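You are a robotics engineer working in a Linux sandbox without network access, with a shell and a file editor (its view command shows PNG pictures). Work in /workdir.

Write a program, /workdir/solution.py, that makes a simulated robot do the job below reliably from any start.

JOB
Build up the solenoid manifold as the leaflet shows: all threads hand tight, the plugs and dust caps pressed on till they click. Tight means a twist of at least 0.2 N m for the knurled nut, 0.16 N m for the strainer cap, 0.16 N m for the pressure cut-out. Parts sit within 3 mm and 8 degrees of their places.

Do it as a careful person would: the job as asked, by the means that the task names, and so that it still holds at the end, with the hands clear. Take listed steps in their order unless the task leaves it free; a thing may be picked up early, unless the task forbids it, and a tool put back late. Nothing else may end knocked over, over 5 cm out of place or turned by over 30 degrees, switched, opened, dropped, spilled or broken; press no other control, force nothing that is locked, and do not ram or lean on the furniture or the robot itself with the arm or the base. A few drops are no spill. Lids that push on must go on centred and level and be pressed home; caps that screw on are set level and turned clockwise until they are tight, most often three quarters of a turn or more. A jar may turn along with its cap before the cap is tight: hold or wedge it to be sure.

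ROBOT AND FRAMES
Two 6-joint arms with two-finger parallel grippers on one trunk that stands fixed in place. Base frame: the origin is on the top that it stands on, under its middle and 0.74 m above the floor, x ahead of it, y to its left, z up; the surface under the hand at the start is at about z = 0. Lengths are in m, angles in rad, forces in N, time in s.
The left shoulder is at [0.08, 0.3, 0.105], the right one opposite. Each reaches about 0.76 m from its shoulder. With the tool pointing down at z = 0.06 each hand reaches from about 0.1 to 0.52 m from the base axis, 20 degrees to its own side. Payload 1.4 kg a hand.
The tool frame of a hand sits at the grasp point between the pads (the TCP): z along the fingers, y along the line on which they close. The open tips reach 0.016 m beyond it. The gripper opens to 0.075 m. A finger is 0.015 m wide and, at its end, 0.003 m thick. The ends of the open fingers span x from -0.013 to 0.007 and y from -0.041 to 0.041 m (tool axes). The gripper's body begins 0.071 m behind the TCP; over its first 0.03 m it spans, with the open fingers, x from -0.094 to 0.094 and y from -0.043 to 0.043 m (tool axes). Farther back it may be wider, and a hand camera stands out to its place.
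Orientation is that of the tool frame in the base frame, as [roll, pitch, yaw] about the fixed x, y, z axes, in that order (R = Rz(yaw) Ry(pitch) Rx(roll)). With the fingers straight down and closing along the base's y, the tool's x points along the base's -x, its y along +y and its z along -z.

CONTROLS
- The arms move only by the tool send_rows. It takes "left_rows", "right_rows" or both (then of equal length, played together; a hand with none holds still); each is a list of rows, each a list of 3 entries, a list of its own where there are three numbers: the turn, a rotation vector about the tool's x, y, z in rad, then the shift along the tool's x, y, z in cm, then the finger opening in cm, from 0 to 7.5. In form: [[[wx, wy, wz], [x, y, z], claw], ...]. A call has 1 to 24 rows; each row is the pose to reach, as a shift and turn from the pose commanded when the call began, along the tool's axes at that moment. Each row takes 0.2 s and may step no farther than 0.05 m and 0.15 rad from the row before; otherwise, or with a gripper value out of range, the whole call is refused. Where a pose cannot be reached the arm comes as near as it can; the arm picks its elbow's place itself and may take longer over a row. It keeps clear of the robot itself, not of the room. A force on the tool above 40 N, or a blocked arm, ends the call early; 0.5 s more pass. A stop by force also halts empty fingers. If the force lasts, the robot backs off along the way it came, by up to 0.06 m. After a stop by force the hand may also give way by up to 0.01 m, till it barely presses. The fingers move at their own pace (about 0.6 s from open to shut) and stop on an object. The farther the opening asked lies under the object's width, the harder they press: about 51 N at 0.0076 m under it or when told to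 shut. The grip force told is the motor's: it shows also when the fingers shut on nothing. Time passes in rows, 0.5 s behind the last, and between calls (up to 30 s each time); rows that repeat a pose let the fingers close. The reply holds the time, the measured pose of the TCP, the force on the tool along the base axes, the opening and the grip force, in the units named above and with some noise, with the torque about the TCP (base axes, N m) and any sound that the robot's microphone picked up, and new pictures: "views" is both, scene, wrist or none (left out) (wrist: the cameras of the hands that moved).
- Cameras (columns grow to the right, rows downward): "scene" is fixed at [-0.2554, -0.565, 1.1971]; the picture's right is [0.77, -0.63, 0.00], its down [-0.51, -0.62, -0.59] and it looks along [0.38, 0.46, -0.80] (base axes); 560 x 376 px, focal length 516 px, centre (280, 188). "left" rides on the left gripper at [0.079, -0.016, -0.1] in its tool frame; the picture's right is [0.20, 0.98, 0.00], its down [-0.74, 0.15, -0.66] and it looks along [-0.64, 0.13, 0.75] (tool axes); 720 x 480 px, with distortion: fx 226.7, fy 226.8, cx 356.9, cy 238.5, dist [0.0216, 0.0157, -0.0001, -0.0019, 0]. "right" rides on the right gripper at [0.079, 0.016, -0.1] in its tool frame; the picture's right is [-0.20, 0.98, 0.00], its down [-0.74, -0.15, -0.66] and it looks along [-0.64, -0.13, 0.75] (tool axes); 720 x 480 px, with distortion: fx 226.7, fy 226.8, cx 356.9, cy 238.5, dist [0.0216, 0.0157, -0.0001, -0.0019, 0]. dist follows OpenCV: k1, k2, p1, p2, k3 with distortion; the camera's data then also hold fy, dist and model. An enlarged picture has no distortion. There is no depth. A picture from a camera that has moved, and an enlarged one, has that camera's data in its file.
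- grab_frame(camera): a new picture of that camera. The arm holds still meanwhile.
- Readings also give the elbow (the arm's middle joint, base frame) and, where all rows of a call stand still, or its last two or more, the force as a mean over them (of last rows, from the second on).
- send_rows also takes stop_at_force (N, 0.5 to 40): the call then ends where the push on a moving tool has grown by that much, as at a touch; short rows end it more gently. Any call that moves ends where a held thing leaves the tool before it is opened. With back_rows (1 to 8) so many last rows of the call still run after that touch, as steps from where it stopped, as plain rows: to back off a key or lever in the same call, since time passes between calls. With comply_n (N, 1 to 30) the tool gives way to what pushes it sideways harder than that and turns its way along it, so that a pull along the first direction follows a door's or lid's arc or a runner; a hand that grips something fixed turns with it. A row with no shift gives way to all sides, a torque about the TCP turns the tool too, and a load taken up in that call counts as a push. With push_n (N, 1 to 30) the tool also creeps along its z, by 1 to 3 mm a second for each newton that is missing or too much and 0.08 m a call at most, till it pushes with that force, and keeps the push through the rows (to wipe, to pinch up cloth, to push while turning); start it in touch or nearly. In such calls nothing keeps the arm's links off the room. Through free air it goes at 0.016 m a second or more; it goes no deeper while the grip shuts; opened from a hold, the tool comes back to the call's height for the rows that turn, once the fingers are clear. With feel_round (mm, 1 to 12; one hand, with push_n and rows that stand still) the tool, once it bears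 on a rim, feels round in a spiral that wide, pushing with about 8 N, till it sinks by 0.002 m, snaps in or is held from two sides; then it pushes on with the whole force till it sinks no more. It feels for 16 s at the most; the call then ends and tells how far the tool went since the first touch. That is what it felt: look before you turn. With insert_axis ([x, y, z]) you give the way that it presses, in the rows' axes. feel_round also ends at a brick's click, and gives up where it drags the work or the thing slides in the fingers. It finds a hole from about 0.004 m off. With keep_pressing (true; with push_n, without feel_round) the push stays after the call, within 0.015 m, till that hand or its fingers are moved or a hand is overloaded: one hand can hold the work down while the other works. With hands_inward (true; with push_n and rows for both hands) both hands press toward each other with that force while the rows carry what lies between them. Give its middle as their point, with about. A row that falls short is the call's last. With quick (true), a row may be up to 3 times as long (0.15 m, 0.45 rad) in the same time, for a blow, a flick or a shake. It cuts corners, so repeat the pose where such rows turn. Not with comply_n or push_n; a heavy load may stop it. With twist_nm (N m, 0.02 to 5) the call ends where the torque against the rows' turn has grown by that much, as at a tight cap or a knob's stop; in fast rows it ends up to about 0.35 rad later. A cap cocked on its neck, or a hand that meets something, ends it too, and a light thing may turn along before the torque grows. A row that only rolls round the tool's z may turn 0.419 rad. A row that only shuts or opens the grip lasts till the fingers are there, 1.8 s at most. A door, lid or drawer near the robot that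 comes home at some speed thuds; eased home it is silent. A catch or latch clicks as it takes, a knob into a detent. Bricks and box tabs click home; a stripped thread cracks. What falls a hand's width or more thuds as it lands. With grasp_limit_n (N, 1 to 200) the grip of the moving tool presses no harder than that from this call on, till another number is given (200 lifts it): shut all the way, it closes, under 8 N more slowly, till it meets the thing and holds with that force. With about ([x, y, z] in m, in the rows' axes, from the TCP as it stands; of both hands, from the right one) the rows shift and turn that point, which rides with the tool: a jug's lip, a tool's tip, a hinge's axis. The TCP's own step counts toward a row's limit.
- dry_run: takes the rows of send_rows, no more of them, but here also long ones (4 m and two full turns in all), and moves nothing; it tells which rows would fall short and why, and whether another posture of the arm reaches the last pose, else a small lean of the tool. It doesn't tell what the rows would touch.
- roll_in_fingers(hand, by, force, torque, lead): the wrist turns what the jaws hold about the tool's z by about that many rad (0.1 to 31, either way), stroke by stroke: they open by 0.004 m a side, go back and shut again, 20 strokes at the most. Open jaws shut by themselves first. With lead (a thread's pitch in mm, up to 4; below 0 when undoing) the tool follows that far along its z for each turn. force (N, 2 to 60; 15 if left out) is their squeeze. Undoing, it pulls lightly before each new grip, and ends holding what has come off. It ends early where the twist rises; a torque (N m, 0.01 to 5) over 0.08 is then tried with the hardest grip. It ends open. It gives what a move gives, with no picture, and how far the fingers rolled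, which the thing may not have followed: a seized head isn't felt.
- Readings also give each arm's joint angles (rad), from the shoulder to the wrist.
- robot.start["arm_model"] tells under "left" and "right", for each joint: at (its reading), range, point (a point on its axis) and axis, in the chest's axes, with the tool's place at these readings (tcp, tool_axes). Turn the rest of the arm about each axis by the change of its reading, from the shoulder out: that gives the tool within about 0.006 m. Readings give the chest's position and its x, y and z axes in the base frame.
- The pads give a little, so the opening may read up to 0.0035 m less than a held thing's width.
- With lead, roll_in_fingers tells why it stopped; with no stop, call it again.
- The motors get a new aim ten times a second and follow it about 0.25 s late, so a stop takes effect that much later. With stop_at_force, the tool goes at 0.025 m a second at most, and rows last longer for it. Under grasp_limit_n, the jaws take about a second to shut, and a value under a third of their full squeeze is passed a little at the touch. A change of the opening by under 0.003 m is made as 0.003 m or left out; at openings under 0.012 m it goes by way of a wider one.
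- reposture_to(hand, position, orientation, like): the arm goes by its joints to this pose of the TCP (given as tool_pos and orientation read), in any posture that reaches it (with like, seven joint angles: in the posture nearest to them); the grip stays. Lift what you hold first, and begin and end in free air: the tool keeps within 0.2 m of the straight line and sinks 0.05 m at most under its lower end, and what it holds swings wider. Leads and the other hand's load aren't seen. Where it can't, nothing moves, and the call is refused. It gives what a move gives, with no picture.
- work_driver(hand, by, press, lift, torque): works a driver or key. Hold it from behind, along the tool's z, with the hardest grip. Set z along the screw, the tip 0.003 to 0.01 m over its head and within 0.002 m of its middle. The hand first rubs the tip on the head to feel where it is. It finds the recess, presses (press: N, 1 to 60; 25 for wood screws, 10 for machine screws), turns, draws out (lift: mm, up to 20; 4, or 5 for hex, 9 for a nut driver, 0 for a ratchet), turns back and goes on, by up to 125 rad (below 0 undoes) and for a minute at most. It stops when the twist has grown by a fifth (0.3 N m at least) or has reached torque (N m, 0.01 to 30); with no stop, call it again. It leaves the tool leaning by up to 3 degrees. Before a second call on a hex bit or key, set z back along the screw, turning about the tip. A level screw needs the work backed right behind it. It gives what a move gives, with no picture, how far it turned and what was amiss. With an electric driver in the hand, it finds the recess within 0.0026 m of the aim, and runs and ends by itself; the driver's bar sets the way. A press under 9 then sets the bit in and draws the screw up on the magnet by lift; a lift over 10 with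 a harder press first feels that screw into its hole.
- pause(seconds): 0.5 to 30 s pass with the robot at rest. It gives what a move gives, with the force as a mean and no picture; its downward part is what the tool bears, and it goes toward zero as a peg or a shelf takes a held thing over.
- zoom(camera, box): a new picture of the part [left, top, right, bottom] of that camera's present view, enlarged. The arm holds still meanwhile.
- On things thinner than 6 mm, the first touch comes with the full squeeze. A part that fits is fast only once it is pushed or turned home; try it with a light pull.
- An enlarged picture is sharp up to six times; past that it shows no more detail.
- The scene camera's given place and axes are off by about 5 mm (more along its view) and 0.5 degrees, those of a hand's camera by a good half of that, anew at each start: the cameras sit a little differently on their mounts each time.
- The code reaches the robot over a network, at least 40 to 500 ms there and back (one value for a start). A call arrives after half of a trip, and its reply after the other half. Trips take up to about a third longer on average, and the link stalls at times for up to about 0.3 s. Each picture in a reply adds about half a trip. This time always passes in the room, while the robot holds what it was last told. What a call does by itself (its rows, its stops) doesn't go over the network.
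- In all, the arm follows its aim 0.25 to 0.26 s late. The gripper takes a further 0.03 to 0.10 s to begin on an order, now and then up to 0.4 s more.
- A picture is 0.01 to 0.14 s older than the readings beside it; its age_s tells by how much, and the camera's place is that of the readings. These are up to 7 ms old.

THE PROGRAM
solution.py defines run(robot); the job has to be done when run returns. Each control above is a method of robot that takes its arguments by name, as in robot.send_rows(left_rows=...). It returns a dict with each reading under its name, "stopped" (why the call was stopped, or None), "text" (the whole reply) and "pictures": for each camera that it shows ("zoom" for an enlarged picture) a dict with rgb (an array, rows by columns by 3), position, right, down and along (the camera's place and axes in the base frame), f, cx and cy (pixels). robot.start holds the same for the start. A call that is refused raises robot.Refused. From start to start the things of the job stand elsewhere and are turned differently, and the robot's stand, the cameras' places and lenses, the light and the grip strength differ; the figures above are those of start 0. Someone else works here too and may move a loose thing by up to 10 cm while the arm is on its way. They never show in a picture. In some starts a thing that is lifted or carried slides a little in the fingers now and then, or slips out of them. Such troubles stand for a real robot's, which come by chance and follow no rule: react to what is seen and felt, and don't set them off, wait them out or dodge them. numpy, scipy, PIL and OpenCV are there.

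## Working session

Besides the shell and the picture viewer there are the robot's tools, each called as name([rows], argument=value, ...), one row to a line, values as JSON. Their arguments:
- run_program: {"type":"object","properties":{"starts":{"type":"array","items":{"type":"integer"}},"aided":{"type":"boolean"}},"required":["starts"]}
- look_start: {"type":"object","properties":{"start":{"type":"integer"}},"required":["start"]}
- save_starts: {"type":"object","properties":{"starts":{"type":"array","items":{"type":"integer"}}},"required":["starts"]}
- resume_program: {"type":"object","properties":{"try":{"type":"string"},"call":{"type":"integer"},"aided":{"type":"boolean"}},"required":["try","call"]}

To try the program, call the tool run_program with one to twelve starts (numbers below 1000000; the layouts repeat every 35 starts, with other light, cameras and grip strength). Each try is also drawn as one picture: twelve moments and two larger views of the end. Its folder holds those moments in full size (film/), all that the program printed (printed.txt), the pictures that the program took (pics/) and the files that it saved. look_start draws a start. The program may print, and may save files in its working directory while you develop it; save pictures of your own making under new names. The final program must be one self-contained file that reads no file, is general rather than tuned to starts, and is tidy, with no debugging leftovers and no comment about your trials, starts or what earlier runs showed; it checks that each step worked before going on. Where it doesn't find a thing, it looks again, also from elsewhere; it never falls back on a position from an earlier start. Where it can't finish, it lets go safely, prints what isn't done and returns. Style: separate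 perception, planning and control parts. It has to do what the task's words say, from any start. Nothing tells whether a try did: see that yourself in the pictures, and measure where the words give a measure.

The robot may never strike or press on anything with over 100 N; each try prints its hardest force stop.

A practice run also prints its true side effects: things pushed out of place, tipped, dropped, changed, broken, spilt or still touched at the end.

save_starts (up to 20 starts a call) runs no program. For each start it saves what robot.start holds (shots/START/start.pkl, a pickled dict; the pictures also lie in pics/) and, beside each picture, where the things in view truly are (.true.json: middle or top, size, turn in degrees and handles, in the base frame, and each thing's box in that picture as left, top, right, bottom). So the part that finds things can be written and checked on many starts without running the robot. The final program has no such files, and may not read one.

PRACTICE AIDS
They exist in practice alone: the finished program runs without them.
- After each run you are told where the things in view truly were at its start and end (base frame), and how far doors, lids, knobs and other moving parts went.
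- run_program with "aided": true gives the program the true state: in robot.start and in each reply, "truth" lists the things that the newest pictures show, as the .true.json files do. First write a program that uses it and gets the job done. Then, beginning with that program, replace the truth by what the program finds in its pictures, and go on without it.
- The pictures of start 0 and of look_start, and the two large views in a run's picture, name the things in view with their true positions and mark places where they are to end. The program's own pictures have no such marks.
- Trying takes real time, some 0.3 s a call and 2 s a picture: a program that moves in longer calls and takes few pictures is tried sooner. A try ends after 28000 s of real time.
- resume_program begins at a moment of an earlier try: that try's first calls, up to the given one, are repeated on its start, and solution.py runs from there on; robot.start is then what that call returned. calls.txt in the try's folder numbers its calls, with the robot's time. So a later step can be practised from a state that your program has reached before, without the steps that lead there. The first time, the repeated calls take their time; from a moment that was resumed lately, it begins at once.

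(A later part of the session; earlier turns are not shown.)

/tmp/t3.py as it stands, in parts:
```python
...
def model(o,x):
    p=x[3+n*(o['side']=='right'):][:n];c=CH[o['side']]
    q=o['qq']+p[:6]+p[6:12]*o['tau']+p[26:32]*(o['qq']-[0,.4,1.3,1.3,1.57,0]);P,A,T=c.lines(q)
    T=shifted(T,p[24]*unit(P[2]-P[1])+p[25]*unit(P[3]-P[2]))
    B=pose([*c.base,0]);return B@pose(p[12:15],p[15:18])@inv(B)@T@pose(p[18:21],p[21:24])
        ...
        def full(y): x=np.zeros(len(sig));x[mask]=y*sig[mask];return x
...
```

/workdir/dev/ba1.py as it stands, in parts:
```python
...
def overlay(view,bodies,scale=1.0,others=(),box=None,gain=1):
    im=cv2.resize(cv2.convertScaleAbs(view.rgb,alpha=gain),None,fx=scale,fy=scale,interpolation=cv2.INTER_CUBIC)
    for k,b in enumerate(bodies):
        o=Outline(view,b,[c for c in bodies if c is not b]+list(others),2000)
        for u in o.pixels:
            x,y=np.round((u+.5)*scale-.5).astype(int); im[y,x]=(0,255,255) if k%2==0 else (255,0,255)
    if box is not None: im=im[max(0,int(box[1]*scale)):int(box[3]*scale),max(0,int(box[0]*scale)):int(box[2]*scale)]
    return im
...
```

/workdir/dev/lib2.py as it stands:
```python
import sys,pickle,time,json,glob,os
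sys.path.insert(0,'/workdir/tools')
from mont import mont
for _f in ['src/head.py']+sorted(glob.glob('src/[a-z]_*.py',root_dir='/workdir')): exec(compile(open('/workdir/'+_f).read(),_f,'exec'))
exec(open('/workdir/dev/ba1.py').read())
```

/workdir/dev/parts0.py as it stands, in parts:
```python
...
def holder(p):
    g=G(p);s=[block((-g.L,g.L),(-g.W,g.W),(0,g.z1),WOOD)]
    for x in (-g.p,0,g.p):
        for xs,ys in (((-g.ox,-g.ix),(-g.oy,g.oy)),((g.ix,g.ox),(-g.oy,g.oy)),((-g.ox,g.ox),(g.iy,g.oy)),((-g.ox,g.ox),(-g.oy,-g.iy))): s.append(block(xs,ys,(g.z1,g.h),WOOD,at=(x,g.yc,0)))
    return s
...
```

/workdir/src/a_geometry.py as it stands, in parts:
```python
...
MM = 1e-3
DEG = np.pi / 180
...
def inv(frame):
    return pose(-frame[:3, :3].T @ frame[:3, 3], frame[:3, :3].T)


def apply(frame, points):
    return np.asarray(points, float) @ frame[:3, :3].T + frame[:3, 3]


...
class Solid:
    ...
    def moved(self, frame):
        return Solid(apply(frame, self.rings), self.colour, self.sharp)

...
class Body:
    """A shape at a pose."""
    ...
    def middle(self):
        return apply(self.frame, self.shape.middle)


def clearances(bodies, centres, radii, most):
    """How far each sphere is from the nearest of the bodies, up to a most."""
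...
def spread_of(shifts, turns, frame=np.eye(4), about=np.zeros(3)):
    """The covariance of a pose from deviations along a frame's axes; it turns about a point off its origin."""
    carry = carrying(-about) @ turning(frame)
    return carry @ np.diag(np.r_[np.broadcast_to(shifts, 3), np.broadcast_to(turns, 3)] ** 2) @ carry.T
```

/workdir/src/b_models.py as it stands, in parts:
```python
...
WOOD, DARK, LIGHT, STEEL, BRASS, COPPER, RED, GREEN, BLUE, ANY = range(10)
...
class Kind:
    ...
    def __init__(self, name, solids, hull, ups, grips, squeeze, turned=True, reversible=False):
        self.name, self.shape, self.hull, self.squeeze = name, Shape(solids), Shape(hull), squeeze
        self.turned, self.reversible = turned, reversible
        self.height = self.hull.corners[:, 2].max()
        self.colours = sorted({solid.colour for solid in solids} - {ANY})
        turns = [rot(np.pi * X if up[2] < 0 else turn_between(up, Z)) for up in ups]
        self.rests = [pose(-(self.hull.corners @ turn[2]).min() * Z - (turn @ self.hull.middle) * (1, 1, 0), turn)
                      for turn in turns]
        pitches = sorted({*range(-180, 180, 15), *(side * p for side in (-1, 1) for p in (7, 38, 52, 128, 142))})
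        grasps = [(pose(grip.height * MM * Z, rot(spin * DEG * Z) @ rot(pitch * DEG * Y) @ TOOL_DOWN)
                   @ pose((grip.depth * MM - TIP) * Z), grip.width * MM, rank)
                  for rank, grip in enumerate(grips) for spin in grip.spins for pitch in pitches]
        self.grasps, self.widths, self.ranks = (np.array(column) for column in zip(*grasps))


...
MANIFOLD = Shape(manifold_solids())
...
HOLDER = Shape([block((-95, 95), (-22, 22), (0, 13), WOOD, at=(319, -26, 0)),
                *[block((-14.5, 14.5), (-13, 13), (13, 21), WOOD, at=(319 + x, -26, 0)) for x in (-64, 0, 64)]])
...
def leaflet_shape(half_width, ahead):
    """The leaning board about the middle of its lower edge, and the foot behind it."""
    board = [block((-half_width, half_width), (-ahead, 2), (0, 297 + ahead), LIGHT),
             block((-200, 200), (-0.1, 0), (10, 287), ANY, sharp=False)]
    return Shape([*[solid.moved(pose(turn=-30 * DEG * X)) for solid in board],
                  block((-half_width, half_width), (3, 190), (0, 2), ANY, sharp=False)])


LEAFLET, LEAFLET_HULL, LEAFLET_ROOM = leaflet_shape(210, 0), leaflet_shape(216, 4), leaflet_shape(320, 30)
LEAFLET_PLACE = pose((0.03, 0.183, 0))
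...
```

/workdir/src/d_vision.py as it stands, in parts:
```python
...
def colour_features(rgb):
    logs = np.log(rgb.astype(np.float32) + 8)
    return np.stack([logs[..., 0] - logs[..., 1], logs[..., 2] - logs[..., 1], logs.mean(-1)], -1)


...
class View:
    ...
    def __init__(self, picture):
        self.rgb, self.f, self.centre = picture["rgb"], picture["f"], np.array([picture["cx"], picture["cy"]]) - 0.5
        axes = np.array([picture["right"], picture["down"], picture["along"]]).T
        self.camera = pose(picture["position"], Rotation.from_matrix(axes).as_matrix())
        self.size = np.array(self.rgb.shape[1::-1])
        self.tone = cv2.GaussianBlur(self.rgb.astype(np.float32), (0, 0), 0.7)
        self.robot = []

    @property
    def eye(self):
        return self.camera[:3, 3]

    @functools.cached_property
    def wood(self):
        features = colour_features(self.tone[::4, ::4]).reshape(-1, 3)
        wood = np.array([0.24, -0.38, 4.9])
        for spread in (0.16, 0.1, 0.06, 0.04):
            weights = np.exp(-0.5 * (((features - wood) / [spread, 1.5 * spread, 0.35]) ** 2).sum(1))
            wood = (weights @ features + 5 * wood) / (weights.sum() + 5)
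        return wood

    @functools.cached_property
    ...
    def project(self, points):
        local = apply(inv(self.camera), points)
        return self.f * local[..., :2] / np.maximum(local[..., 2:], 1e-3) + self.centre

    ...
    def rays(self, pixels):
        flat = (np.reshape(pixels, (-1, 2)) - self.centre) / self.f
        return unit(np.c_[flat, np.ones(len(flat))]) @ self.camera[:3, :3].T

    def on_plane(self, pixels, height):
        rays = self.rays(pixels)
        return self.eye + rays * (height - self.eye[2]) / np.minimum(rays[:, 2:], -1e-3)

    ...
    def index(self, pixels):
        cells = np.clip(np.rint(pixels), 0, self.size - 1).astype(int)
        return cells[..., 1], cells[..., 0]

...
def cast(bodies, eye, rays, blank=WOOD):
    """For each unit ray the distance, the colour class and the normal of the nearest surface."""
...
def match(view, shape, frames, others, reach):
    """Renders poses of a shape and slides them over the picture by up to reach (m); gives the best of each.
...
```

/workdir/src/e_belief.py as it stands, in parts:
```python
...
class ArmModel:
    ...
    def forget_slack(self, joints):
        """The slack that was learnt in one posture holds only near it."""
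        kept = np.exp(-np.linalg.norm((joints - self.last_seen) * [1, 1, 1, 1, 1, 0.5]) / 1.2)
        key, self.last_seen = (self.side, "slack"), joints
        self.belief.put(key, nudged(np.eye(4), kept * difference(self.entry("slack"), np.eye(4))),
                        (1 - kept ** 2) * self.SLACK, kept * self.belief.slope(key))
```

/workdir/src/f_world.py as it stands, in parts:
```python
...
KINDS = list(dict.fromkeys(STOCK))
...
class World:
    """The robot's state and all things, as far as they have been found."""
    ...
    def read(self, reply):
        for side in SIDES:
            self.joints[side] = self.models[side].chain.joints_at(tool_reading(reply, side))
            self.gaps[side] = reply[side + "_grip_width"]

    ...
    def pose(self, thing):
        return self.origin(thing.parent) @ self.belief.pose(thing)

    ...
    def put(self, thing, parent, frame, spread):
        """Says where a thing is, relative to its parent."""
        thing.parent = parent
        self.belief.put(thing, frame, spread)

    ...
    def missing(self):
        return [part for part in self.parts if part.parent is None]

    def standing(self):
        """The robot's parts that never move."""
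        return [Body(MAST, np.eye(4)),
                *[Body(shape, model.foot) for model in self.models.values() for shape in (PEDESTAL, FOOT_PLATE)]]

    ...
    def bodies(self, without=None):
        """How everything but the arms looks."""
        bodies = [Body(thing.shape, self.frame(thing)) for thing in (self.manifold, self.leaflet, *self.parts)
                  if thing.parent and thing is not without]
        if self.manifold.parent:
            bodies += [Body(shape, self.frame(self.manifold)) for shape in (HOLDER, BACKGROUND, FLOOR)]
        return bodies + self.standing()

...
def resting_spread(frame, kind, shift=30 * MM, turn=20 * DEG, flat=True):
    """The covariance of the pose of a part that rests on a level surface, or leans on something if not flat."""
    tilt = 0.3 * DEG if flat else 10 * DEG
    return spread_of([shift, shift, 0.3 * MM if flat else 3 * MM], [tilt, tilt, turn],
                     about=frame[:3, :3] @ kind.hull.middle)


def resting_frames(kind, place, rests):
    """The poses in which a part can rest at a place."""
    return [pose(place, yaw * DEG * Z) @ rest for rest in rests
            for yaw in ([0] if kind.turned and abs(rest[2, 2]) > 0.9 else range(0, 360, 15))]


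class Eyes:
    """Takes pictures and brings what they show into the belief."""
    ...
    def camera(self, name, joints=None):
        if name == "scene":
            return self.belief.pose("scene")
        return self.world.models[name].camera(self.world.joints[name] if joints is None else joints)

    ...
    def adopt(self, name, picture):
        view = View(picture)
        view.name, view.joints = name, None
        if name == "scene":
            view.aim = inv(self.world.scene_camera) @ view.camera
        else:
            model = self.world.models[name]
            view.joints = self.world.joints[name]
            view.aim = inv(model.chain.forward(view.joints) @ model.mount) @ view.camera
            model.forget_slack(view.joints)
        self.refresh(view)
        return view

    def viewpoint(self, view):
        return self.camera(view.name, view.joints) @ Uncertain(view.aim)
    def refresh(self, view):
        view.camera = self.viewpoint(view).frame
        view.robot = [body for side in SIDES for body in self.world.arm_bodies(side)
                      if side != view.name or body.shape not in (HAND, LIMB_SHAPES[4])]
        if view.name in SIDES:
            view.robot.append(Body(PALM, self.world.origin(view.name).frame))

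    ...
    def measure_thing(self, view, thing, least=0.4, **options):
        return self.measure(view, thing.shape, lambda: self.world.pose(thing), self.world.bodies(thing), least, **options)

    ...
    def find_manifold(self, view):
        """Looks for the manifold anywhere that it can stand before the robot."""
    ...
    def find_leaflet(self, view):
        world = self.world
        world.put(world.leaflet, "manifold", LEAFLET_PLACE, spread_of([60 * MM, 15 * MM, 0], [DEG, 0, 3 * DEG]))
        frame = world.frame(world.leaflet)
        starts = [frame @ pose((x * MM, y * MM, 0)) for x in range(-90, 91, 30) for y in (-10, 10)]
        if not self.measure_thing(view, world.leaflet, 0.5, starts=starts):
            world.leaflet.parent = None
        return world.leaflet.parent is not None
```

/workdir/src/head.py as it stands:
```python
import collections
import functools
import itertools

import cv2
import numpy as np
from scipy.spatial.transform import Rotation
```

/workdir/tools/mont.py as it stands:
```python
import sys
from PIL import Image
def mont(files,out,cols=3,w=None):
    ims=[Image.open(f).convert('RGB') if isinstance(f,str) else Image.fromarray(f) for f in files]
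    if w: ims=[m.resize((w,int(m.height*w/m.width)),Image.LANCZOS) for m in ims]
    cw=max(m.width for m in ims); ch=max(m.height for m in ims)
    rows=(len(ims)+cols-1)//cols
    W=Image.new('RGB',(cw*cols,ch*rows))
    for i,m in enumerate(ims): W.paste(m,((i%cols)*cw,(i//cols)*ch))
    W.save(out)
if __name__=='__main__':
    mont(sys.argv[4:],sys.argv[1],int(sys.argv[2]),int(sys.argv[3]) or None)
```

View /tmp/m1.png

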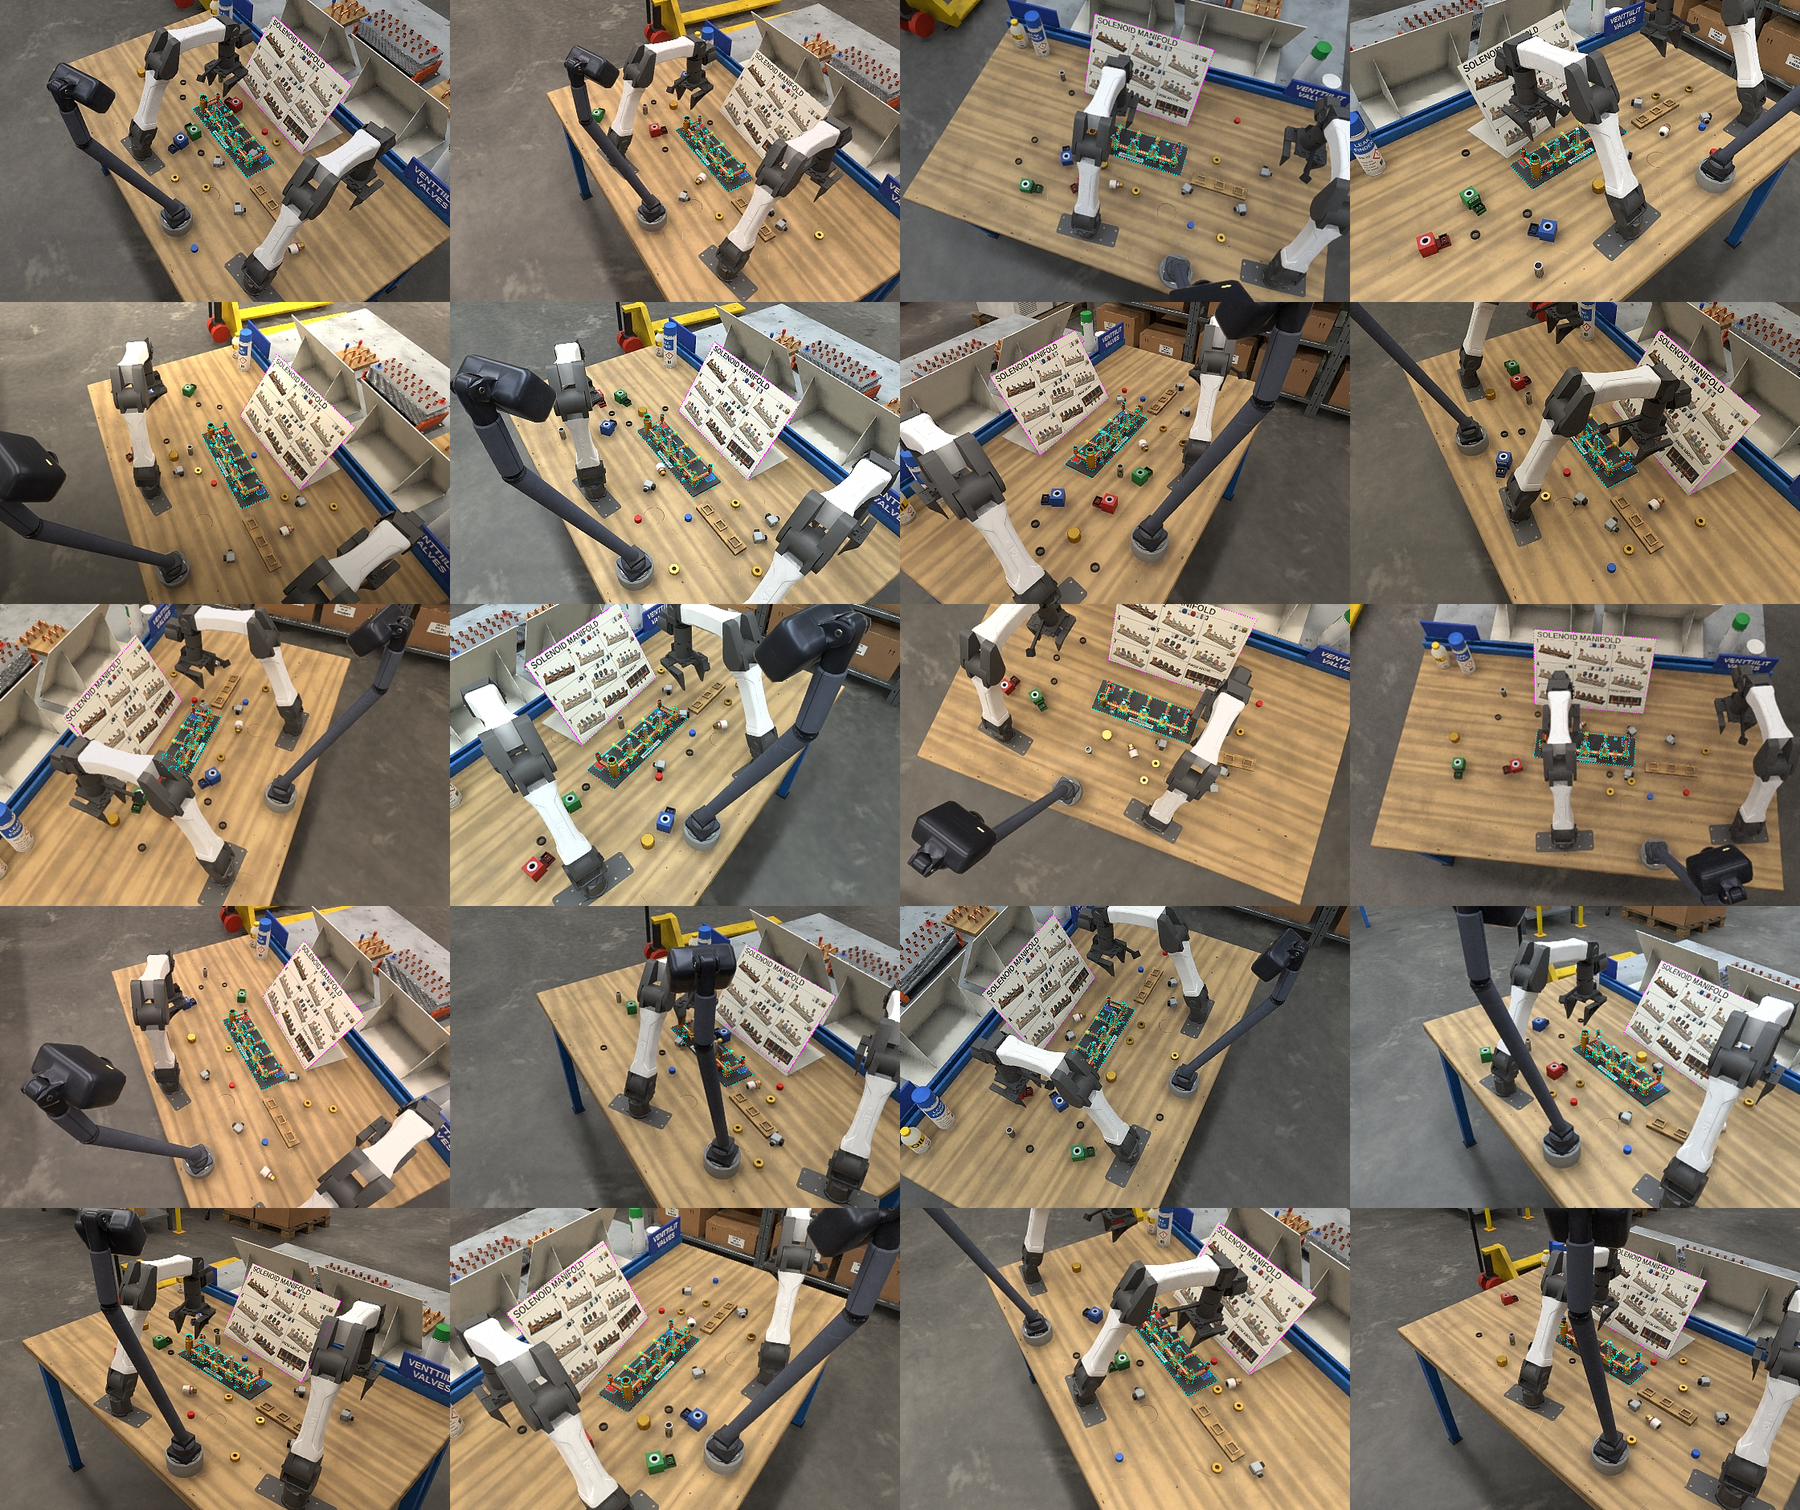

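```bash
cd /workdir; python3 - <<'E'
s=open('/workdir/src/b_models.py').read()
s=s.replace("(0, 297 + ahead), LIGHT)","(0, 299 + ahead), LIGHT)").replace("solid.moved(pose(turn=-30 * DEG * X))","solid.moved(pose(4 * MM * Z, -30.5 * DEG * X))").replace("leaflet_shape(210, 0), leaflet_shape(216, 4)","leaflet_shape(211, 0), leaflet_shape(217, 4)")
s=s.replace("self.colours = sorted({solid.colour for solid in solids} - {ANY})","self.colour = max(solids, key=lambda solid: solid.half.prod()).colour")
open('/workdir/src/b_models.py','w').write(s)
s=open('/workdir/src/f_world.py').read()
s=s.replace("spread_of([60 * MM, 15 * MM, 0], [DEG, 0, 3 * DEG])","spread_of([60 * MM, 15 * MM, 4 * MM], [DEG, 0, 3 * DEG])")
open('/workdir/src/f_world.py','w').write(s)
E
cat > src/g_finder.py <<'E'
# =====================================================================================================================
# Perception: finding the parts
# =====================================================================================================================

CELL = 3 * MM
GRID = np.stack(np.meshgrid(np.arange(-0.15, 0.8, CELL), np.arange(-0.9, 0.9, CELL), indexing="ij"), -1)
GRID = np.dstack([GRID, np.full(GRID.shape[:2], 12 * MM)])

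Sighting = collections.namedtuple("Sighting", "kind frame gain quality shown")


class Finder:
    """Tells which part lies where, and keeps track of how much of the bench has been looked at."""

    def __init__(self, eyes):
        self.eyes, self.world = eyes, eyes.world
        self.unseen = np.ones(GRID.shape[:2], bool)

    def restart(self):
        """Marks the whole bench as not yet looked at, except where no part can lie."""
        points = GRID.reshape(-1, 3)
        frame = self.world.frame(self.world.manifold)
        local = apply(inv(frame), points)
        free = clearances(self.world.standing(), points, np.zeros(len(points)), 0.01) > 0.005
        self.unseen = (free & (np.abs(local[:, 0]) < 0.68) & (local[:, 1] > -0.3) & (local[:, 1] < 0.38)).reshape(GRID.shape[:2])

    def floor_at(self, place):
        """The height of what a part at this place would rest on: the bench, the manifold's plate or the holder."""
        frame = self.world.frame(self.world.manifold)
        local = apply(inv(frame), place)
        tops = [solid.middle[2] + solid.half[2] for solid in (MANIFOLD.solids[0], HOLDER.solids[0])
                if (np.abs(local - solid.middle) < solid.half)[:2].all()]
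        return max(tops, default=0.0)

    def blots(self, view):
        """Places in a view whose colour nothing known explains, each with the colours that are found there."""
        pixels = view.project(GRID)
        distance = np.linalg.norm(GRID - view.eye, axis=-1)
        inside = view.inside(pixels) & ((GRID - view.eye) @ view.camera[:3, 2] > 0.03)
        behind, depth = np.full(inside.shape, ANY), np.zeros(inside.shape)
        depth[inside], behind[inside], _ = cast([*self.world.bodies(), *view.robot], view.eye, view.rays(pixels[inside]))
        suits = np.zeros((ANY + 1, *inside.shape), np.float32)
        suits[:, inside] = view.suits(slice(None), pixels[inside])
        known = np.max([suits[c] * cv2.dilate(np.uint8(behind == c), np.ones((3, 3))) for c in np.unique(behind)], axis=0)
        clear = inside & (depth > distance - 0.01) & (view.f / distance > 450)
        self.unseen &= ~cv2.erode(np.uint8(clear), np.ones((5, 5))).astype(bool)
        colours = sorted({kind.colour for kind in KINDS})
        maps = np.array([cv2.GaussianBlur(suits[c] * (1 - known), (0, 0), 6 * MM / CELL) for c in colours])
        strength = maps.max(0)
        peaks = np.argwhere((strength == cv2.dilate(strength, np.ones((9, 9)))) & (strength > 0.15) & (depth > distance - 0.05))
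        peaks = sorted(map(tuple, peaks), key=lambda peak: -strength[peak])
        return [(GRID[peak], [c for c, level in zip(colours, maps) if level[peak] > 0.4 * strength[peak]]) for peak in peaks]

    def identify(self, view, place, kinds, reach, without=None):
        """The part that best explains the picture near a place."""
        others, sightings = self.world.bodies(without), []
        for kind in kinds:
            level = self.floor_at(place)
            for rest in kind.rests:
                centre = view.on_plane(view.project(place), level + apply(rest, kind.hull.middle)[2])[0]
                frames = resting_frames(kind, (*centre[:2], level), [rest])
                found = match(view, kind.shape, frames, others, reach)[0]
                sightings.append(Sighting(kind, found.frame, found.gain * (1 if rest is kind.rests[0] else 0.9),
                                          found.quality, found.shown))
        return max(sightings, key=lambda found: found.gain * found.quality)

    def register(self, view, part, sighting):
        """Takes a sighting as a part's pose if the part's edges bear it out."""
        self.world.put(part, "bench", sighting.frame, resting_spread(sighting.frame, part.kind))
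        if not self.eyes.measure_thing(view, part, 0.3, starts=[sighting.frame]):
            part.parent = None
        return part.parent is not None

    def detect(self, view):
        """Looks for the missing parts in a view."""
        for place, colours in self.blots(view)[:20]:
            wanted = {part.kind.colour for part in self.world.missing()}
            taken = [body.middle for body in self.world.bodies() if body.shape.radius < 0.06]
            if not wanted.intersection(colours) or any(np.linalg.norm(middle - place) < 0.015 for middle in taken):
                continue
            found = self.identify(view, place, [kind for kind in KINDS if kind.colour in colours], 0.018)
            part = next((part for part in self.world.missing() if part.kind is found.kind), None)
            self.eyes.remark(view, place, found)
            if part and found.quality > 0.55 and found.shown > 0.6 and found.gain > 100:
                self.register(view, part, found)
E
cat > /tmp/a.py <<'E'
exec(open('/workdir/dev/lib2.py').read())
ims=[]
def note(self,view,shape,best,step,surprise): print('      fit',view.name,len(shape.solids),'q%.2f n%d s%.1f'%(best.quality,best.count,surprise),(step*[1e3,1e3,1e3,57.3,57.3,57.3]).round(1))
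def remark(self,view,place,f): print('   cand',(place[:2]*1000).round(),f.kind.name,'up',f.frame[2,:3].round(),'g%.0f q%.2f sh%.2f'%(f.gain,f.quality,f.shown))
Eyes.note=note;Eyes.remark=remark
class R: pass
for s in map(int,sys.argv[1:]):
    r=R();r.start,L=pickle.load(open('runs/008_start%d/log.pkl'%s,'rb'));t=time.time()
    w=World(r.start);e=Eyes(r,w);v=e.adopt('scene',r.start['pictures']['scene']);F=Finder(e)
    ok=e.find_manifold(v);ok2=ok and e.find_leaflet(v);F.restart()
    W=[]
    for l in L:
        if l['name'][0]!='B': continue
        w.read(l['read']);v=e.adopt('scene',l['pic']);print(l['name']);F.detect(v);W.append(v)
    print(s,'%.1f'%(time.time()-t),[p.kind.name for p in w.missing()])
    for v in W: e.refresh(v)
    mont([overlay(v,[Body(t.shape,w.frame(t)) for t in w.parts if t.parent],1) for v in W],'/tmp/m%d.png'%s,3)
E
python3 /tmp/a.py 0
```

```text
      fit scene 47 q0.72 n624 s0.4 [-0.8 -7.8  2.   0.  -0.   3.2]
      fit scene 3 q0.97 n220 s2.2 [ 6.3 29.6  9.6 -0.   0.3 -1.1]
B0
   cand [294. 639.] strainer cap up [0. 0. 1.] g1049 q0.28 sh0.98
   cand [342. 756.] strainer cap up [0. 0. 1.] g759 q0.58 sh1.00
      fit scene 2 q0.20 n70 s0.2 [ -7.3 -10.6  -0.6  -0.1  -0.1  -1.5]
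   cand [390. 789.] strainer cap up [0. 0. 1.] g762 q0.47 sh1.00
   cand [351. 798.] strainer cap up [0. 0. 1.] g767 q0.58 sh1.00
      fit scene 2 q0.21 n69 s0.2 [ -7.  -10.7  -0.7  -0.1  -0.1  -1. ]
   cand [237. 558.] strainer cap up [0. 0. 1.] g751 q0.38 sh0.98
B1
   cand [378. 477.] seal ring up [0. 0. 1.] g291 q0.95 sh1.00
      fit scene 20 q0.81 n58 s0.1 [-0.7 -1.2  1.8  0.1 -0.  -3.5]
   cand [333. 420.] seal ring up [0. 0. 1.] g284 q0.94 sh0.94
      fit scene 20 q0.87 n54 s0.3 [-0.5 -2.   2.5  0.1 -0.1  9.9]
   cand [534. 432.] mesh strainer up [0. 0. 1.] g146 q0.90 sh1.00
      fit scene 4 q0.75 n88 s0.2 [ 0.4  0.7 -2.9  0.3 -0.1  0.3]
   cand [489. 282.] red coil up [0. 0. 1.] g194 q0.71 sh0.14
   cand [468. 300.] seal ring up [1. 0. 0.] g78 q0.76 sh0.44
B2
B3
   cand [192. 474.] strainer cap up [0. 0. 1.] g769 q0.44 sh0.92
   cand [171. 432.] strainer cap up [0. 0. 1.] g681 q0.36 sh0.88
B4
   cand [456. 243.] red coil up [0. 0. 1.] g1800 q0.89 sh0.70
      fit scene 9 q0.90 n101 s0.4 [ 1.8  3.  -3.7  0.4 -0.3  3.5]
   cand [258. 231.] green coil up [0. 0. 1.] g2030 q0.84 sh1.00
      fit scene 9 q0.89 n179 s0.3 [ 1.1  3.8 -4.1  0.1 -0.2 -6.2]
   cand [201. 231.] blue coil up [0. 0. 1.] g2213 q0.77 sh1.00
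      fit scene 9 q0.74 n269 s0.5 [ 0.5  3.6 -5.   0.2  0.  -9.5]
   cand [246.  93.] coil plug up [1. 0. 0.] g657 q0.75 sh1.00
      fit scene 4 q0.64 n154 s0.0 [-0.2 -1.4  1.2  0.   0.  -0.8]
   cand [462.  24.] knurled nut up [0. 0. 1.] g626 q0.89 sh1.00
      fit scene 2 q0.84 n82 s0.1 [ 2.9  2.1 -3.7  0.   0.   1.5]
   cand [ 315. -141.] coil plug up [1. 0. 0.] g679 q0.75 sh0.80
      fit scene 4 q0.24 n111 s0.0 [ 0.8 -1.4 -1.5  0.1  0.  -0.5]
   cand [462.  87.] red dust cap up [0. 0. 1.] g411 q0.76 sh1.00
      fit scene 1 q0.94 n40 s0.0 [-0.   0.5 -1.3  0.1 -0.1 -0.1]
   cand [150.  33.] knurled nut up [0. 0. 1.] g596 q0.90 sh1.00
      fit scene 2 q0.86 n92 s0.1 [-0.9 -0.6  3.   0.1 -0.   0.3]
   cand [153. 237.] seal ring up [0. 0. 1.] g42 q0.83 sh0.62
   cand [366.  42.] pressure cut-out up [1. 0. 0.] g266 q0.79 sh0.54
   cand [ 87. 126.] knurled nut up [0. 0. 1.] g517 q0.92 sh1.00
      fit scene 2 q0.83 n88 s0.1 [-0.5  0.1  0.9  0.1 -0.1 -4.6]
   cand [192. 267.] coil plug up [-1.  0.  0.] g34 q0.86 sh0.08
   cand [219. 270.] coil plug up [ 0. -1.  0.] g21 q0.80 sh0.09
   cand [219. 153.] seal ring up [0. 0. 1.] g278 q0.95 sh1.00
      fit scene 20 q0.82 n67 s0.2 [-1.9 -2.5  4.1  0.1 -0.1  1.3]
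   cand [261. -72.] knurled nut up [1. 0. 0.] g-148 q0.46 sh0.94
   cand [258. -90.] knurled nut up [1. 0. 0.] g-65 q0.45 sh0.41
B5
B6
B7
   cand [180. -93.] coil plug up [1. 0. 0.] g523 q0.78 sh0.82
      fit scene 4 q0.68 n113 s0.3 [ 1.5 -1.8  2.8 -0.1 -0.2 -7.7]
   cand [ 147. -315.] seal ring up [1. 0. 0.] g60 q0.85 sh0.82
B8
   cand [ 399. -432.] pressure cut-out up [1. 0. 0.] g148 q0.84 sh0.26
0 8.5 ['blue dust cap', 'strainer cap', 'pressure cut-out', 'coil plug']
```

```bash
cd /workdir; python3 - <<'E'
s=open('/workdir/src/d_vision.py').read()
a=s.index('    @functools.cached_property\n    def wood');b=s.index('    @functools.cached_property\n    def plausible')
s=s[:a]+'''    def weigh_wood(self, bodies, guess):
        """Takes the colour of the bare bench, against which all others are judged, from where no body hides it."""
        pixels = np.stack(np.meshgrid(*[np.linspace(8, size - 8, 30) for size in self.size]), -1).reshape(-1, 2)
        rays = self.rays(pixels)
        bare = (cast([*bodies, *self.robot], self.eye, rays)[1] == WOOD) & (rays[:, 2] < -0.1)
        features, self.wood = colour_features(self.tone[self.index(pixels[bare])]), guess
        for spread in (0.14, 0.1, 0.06, 0.04):
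            weights = np.exp(-0.5 * (((features - self.wood) / [spread, 1.5 * spread, 0.4]) ** 2).sum(1))
            self.wood = (weights @ features + guess) / (weights.sum() + 1)

'''+s[b:]
s=s.replace("        self.robot = []\n","        self.robot, self.wood = [], np.array([0.24, -0.38, 4.9])\n")
open('/workdir/src/d_vision.py','w').write(s)
s=open('/workdir/src/f_world.py').read()
s=s.replace('''            model.forget_slack(view.joints)
        self.refresh(view)
''','''            model.forget_slack(view.joints)
        self.refresh(view)
        view.weigh_wood(self.world.bodies(), self.lenses[name].wood)
        self.lenses[name].wood = 0.7 * self.lenses[name].wood + 0.3 * view.wood
''')
open('/workdir/src/f_world.py','w').write(s)
E
cat > /tmp/b.py <<'E'
exec(open('/workdir/dev/lib2.py').read())
ims=[]
class R: pass
for s in range(20):
    r=R();r.start=pickle.load(open('shots/%d/start.pkl'%s,'rb'));t=time.time()
    w=World(r.start);e=Eyes(r,w);v=e.adopt('scene',r.start['pictures']['scene'])
    ok=e.find_manifold(v);ok2=ok and e.find_leaflet(v);print(s,ok,ok2,v.wood,end='; ')
    M=w.frame(w.manifold);g=np.stack(np.meshgrid(np.arange(-.8,.8,.004),np.arange(.5,-.45,-.004)),-1);g=np.dstack([g,0*g[...,0]])
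    im=cv2.remap(v.rgb,v.project(apply(M,g)).astype(np.float32),None,cv2.INTER_LINEAR)
    cv2.rectangle(im,(int(.13/.004),int(.115/.004)),(int(1.48/.004),int(.795/.004)),(0,255,255),1);ims.append(im)
mont(ims,'/tmp/m1.png',4)
E
python3 /tmp/b.py
```

```text
0 True True [ 0.181  -0.2956  4.9112]; 1 True True [ 0.2077 -0.3044  5.0326]; 2 True True [ 0.1448 -0.2563  4.9103]; 3 True False [ 0.1646 -0.295   5.0565]; 4 True True [ 0.2111 -0.3614  4.8509]; 5 True True [ 0.1287 -0.2565  5.1702]; 6 True True [ 0.2022 -0.3294  4.9355]; 7 True True [ 0.2059 -0.3645  4.8707]; 8 True True [ 0.2236 -0.3668  5.0427]; 9 True True [ 0.1104 -0.2668  5.122 ]; 10 True True [ 0.2105 -0.3503  5.0128]; 11 True True [ 0.2052 -0.323   4.8851]; 12 True True [ 0.2301 -0.3077  5.0753]; 13 True True [ 0.1603 -0.2907  4.9995]; 14 True True [ 0.1426 -0.2811  4.9226]; 15 True True [ 0.1239 -0.2354  5.1232]; 16 True True [ 0.2162 -0.3509  4.9502]; 17 True True [ 0.186  -0.3265  5.0617]; 18 True True [ 0.1836 -0.3172  5.0709]; 19 True True [ 0.1706 -0.2869  5.0147]; 
```

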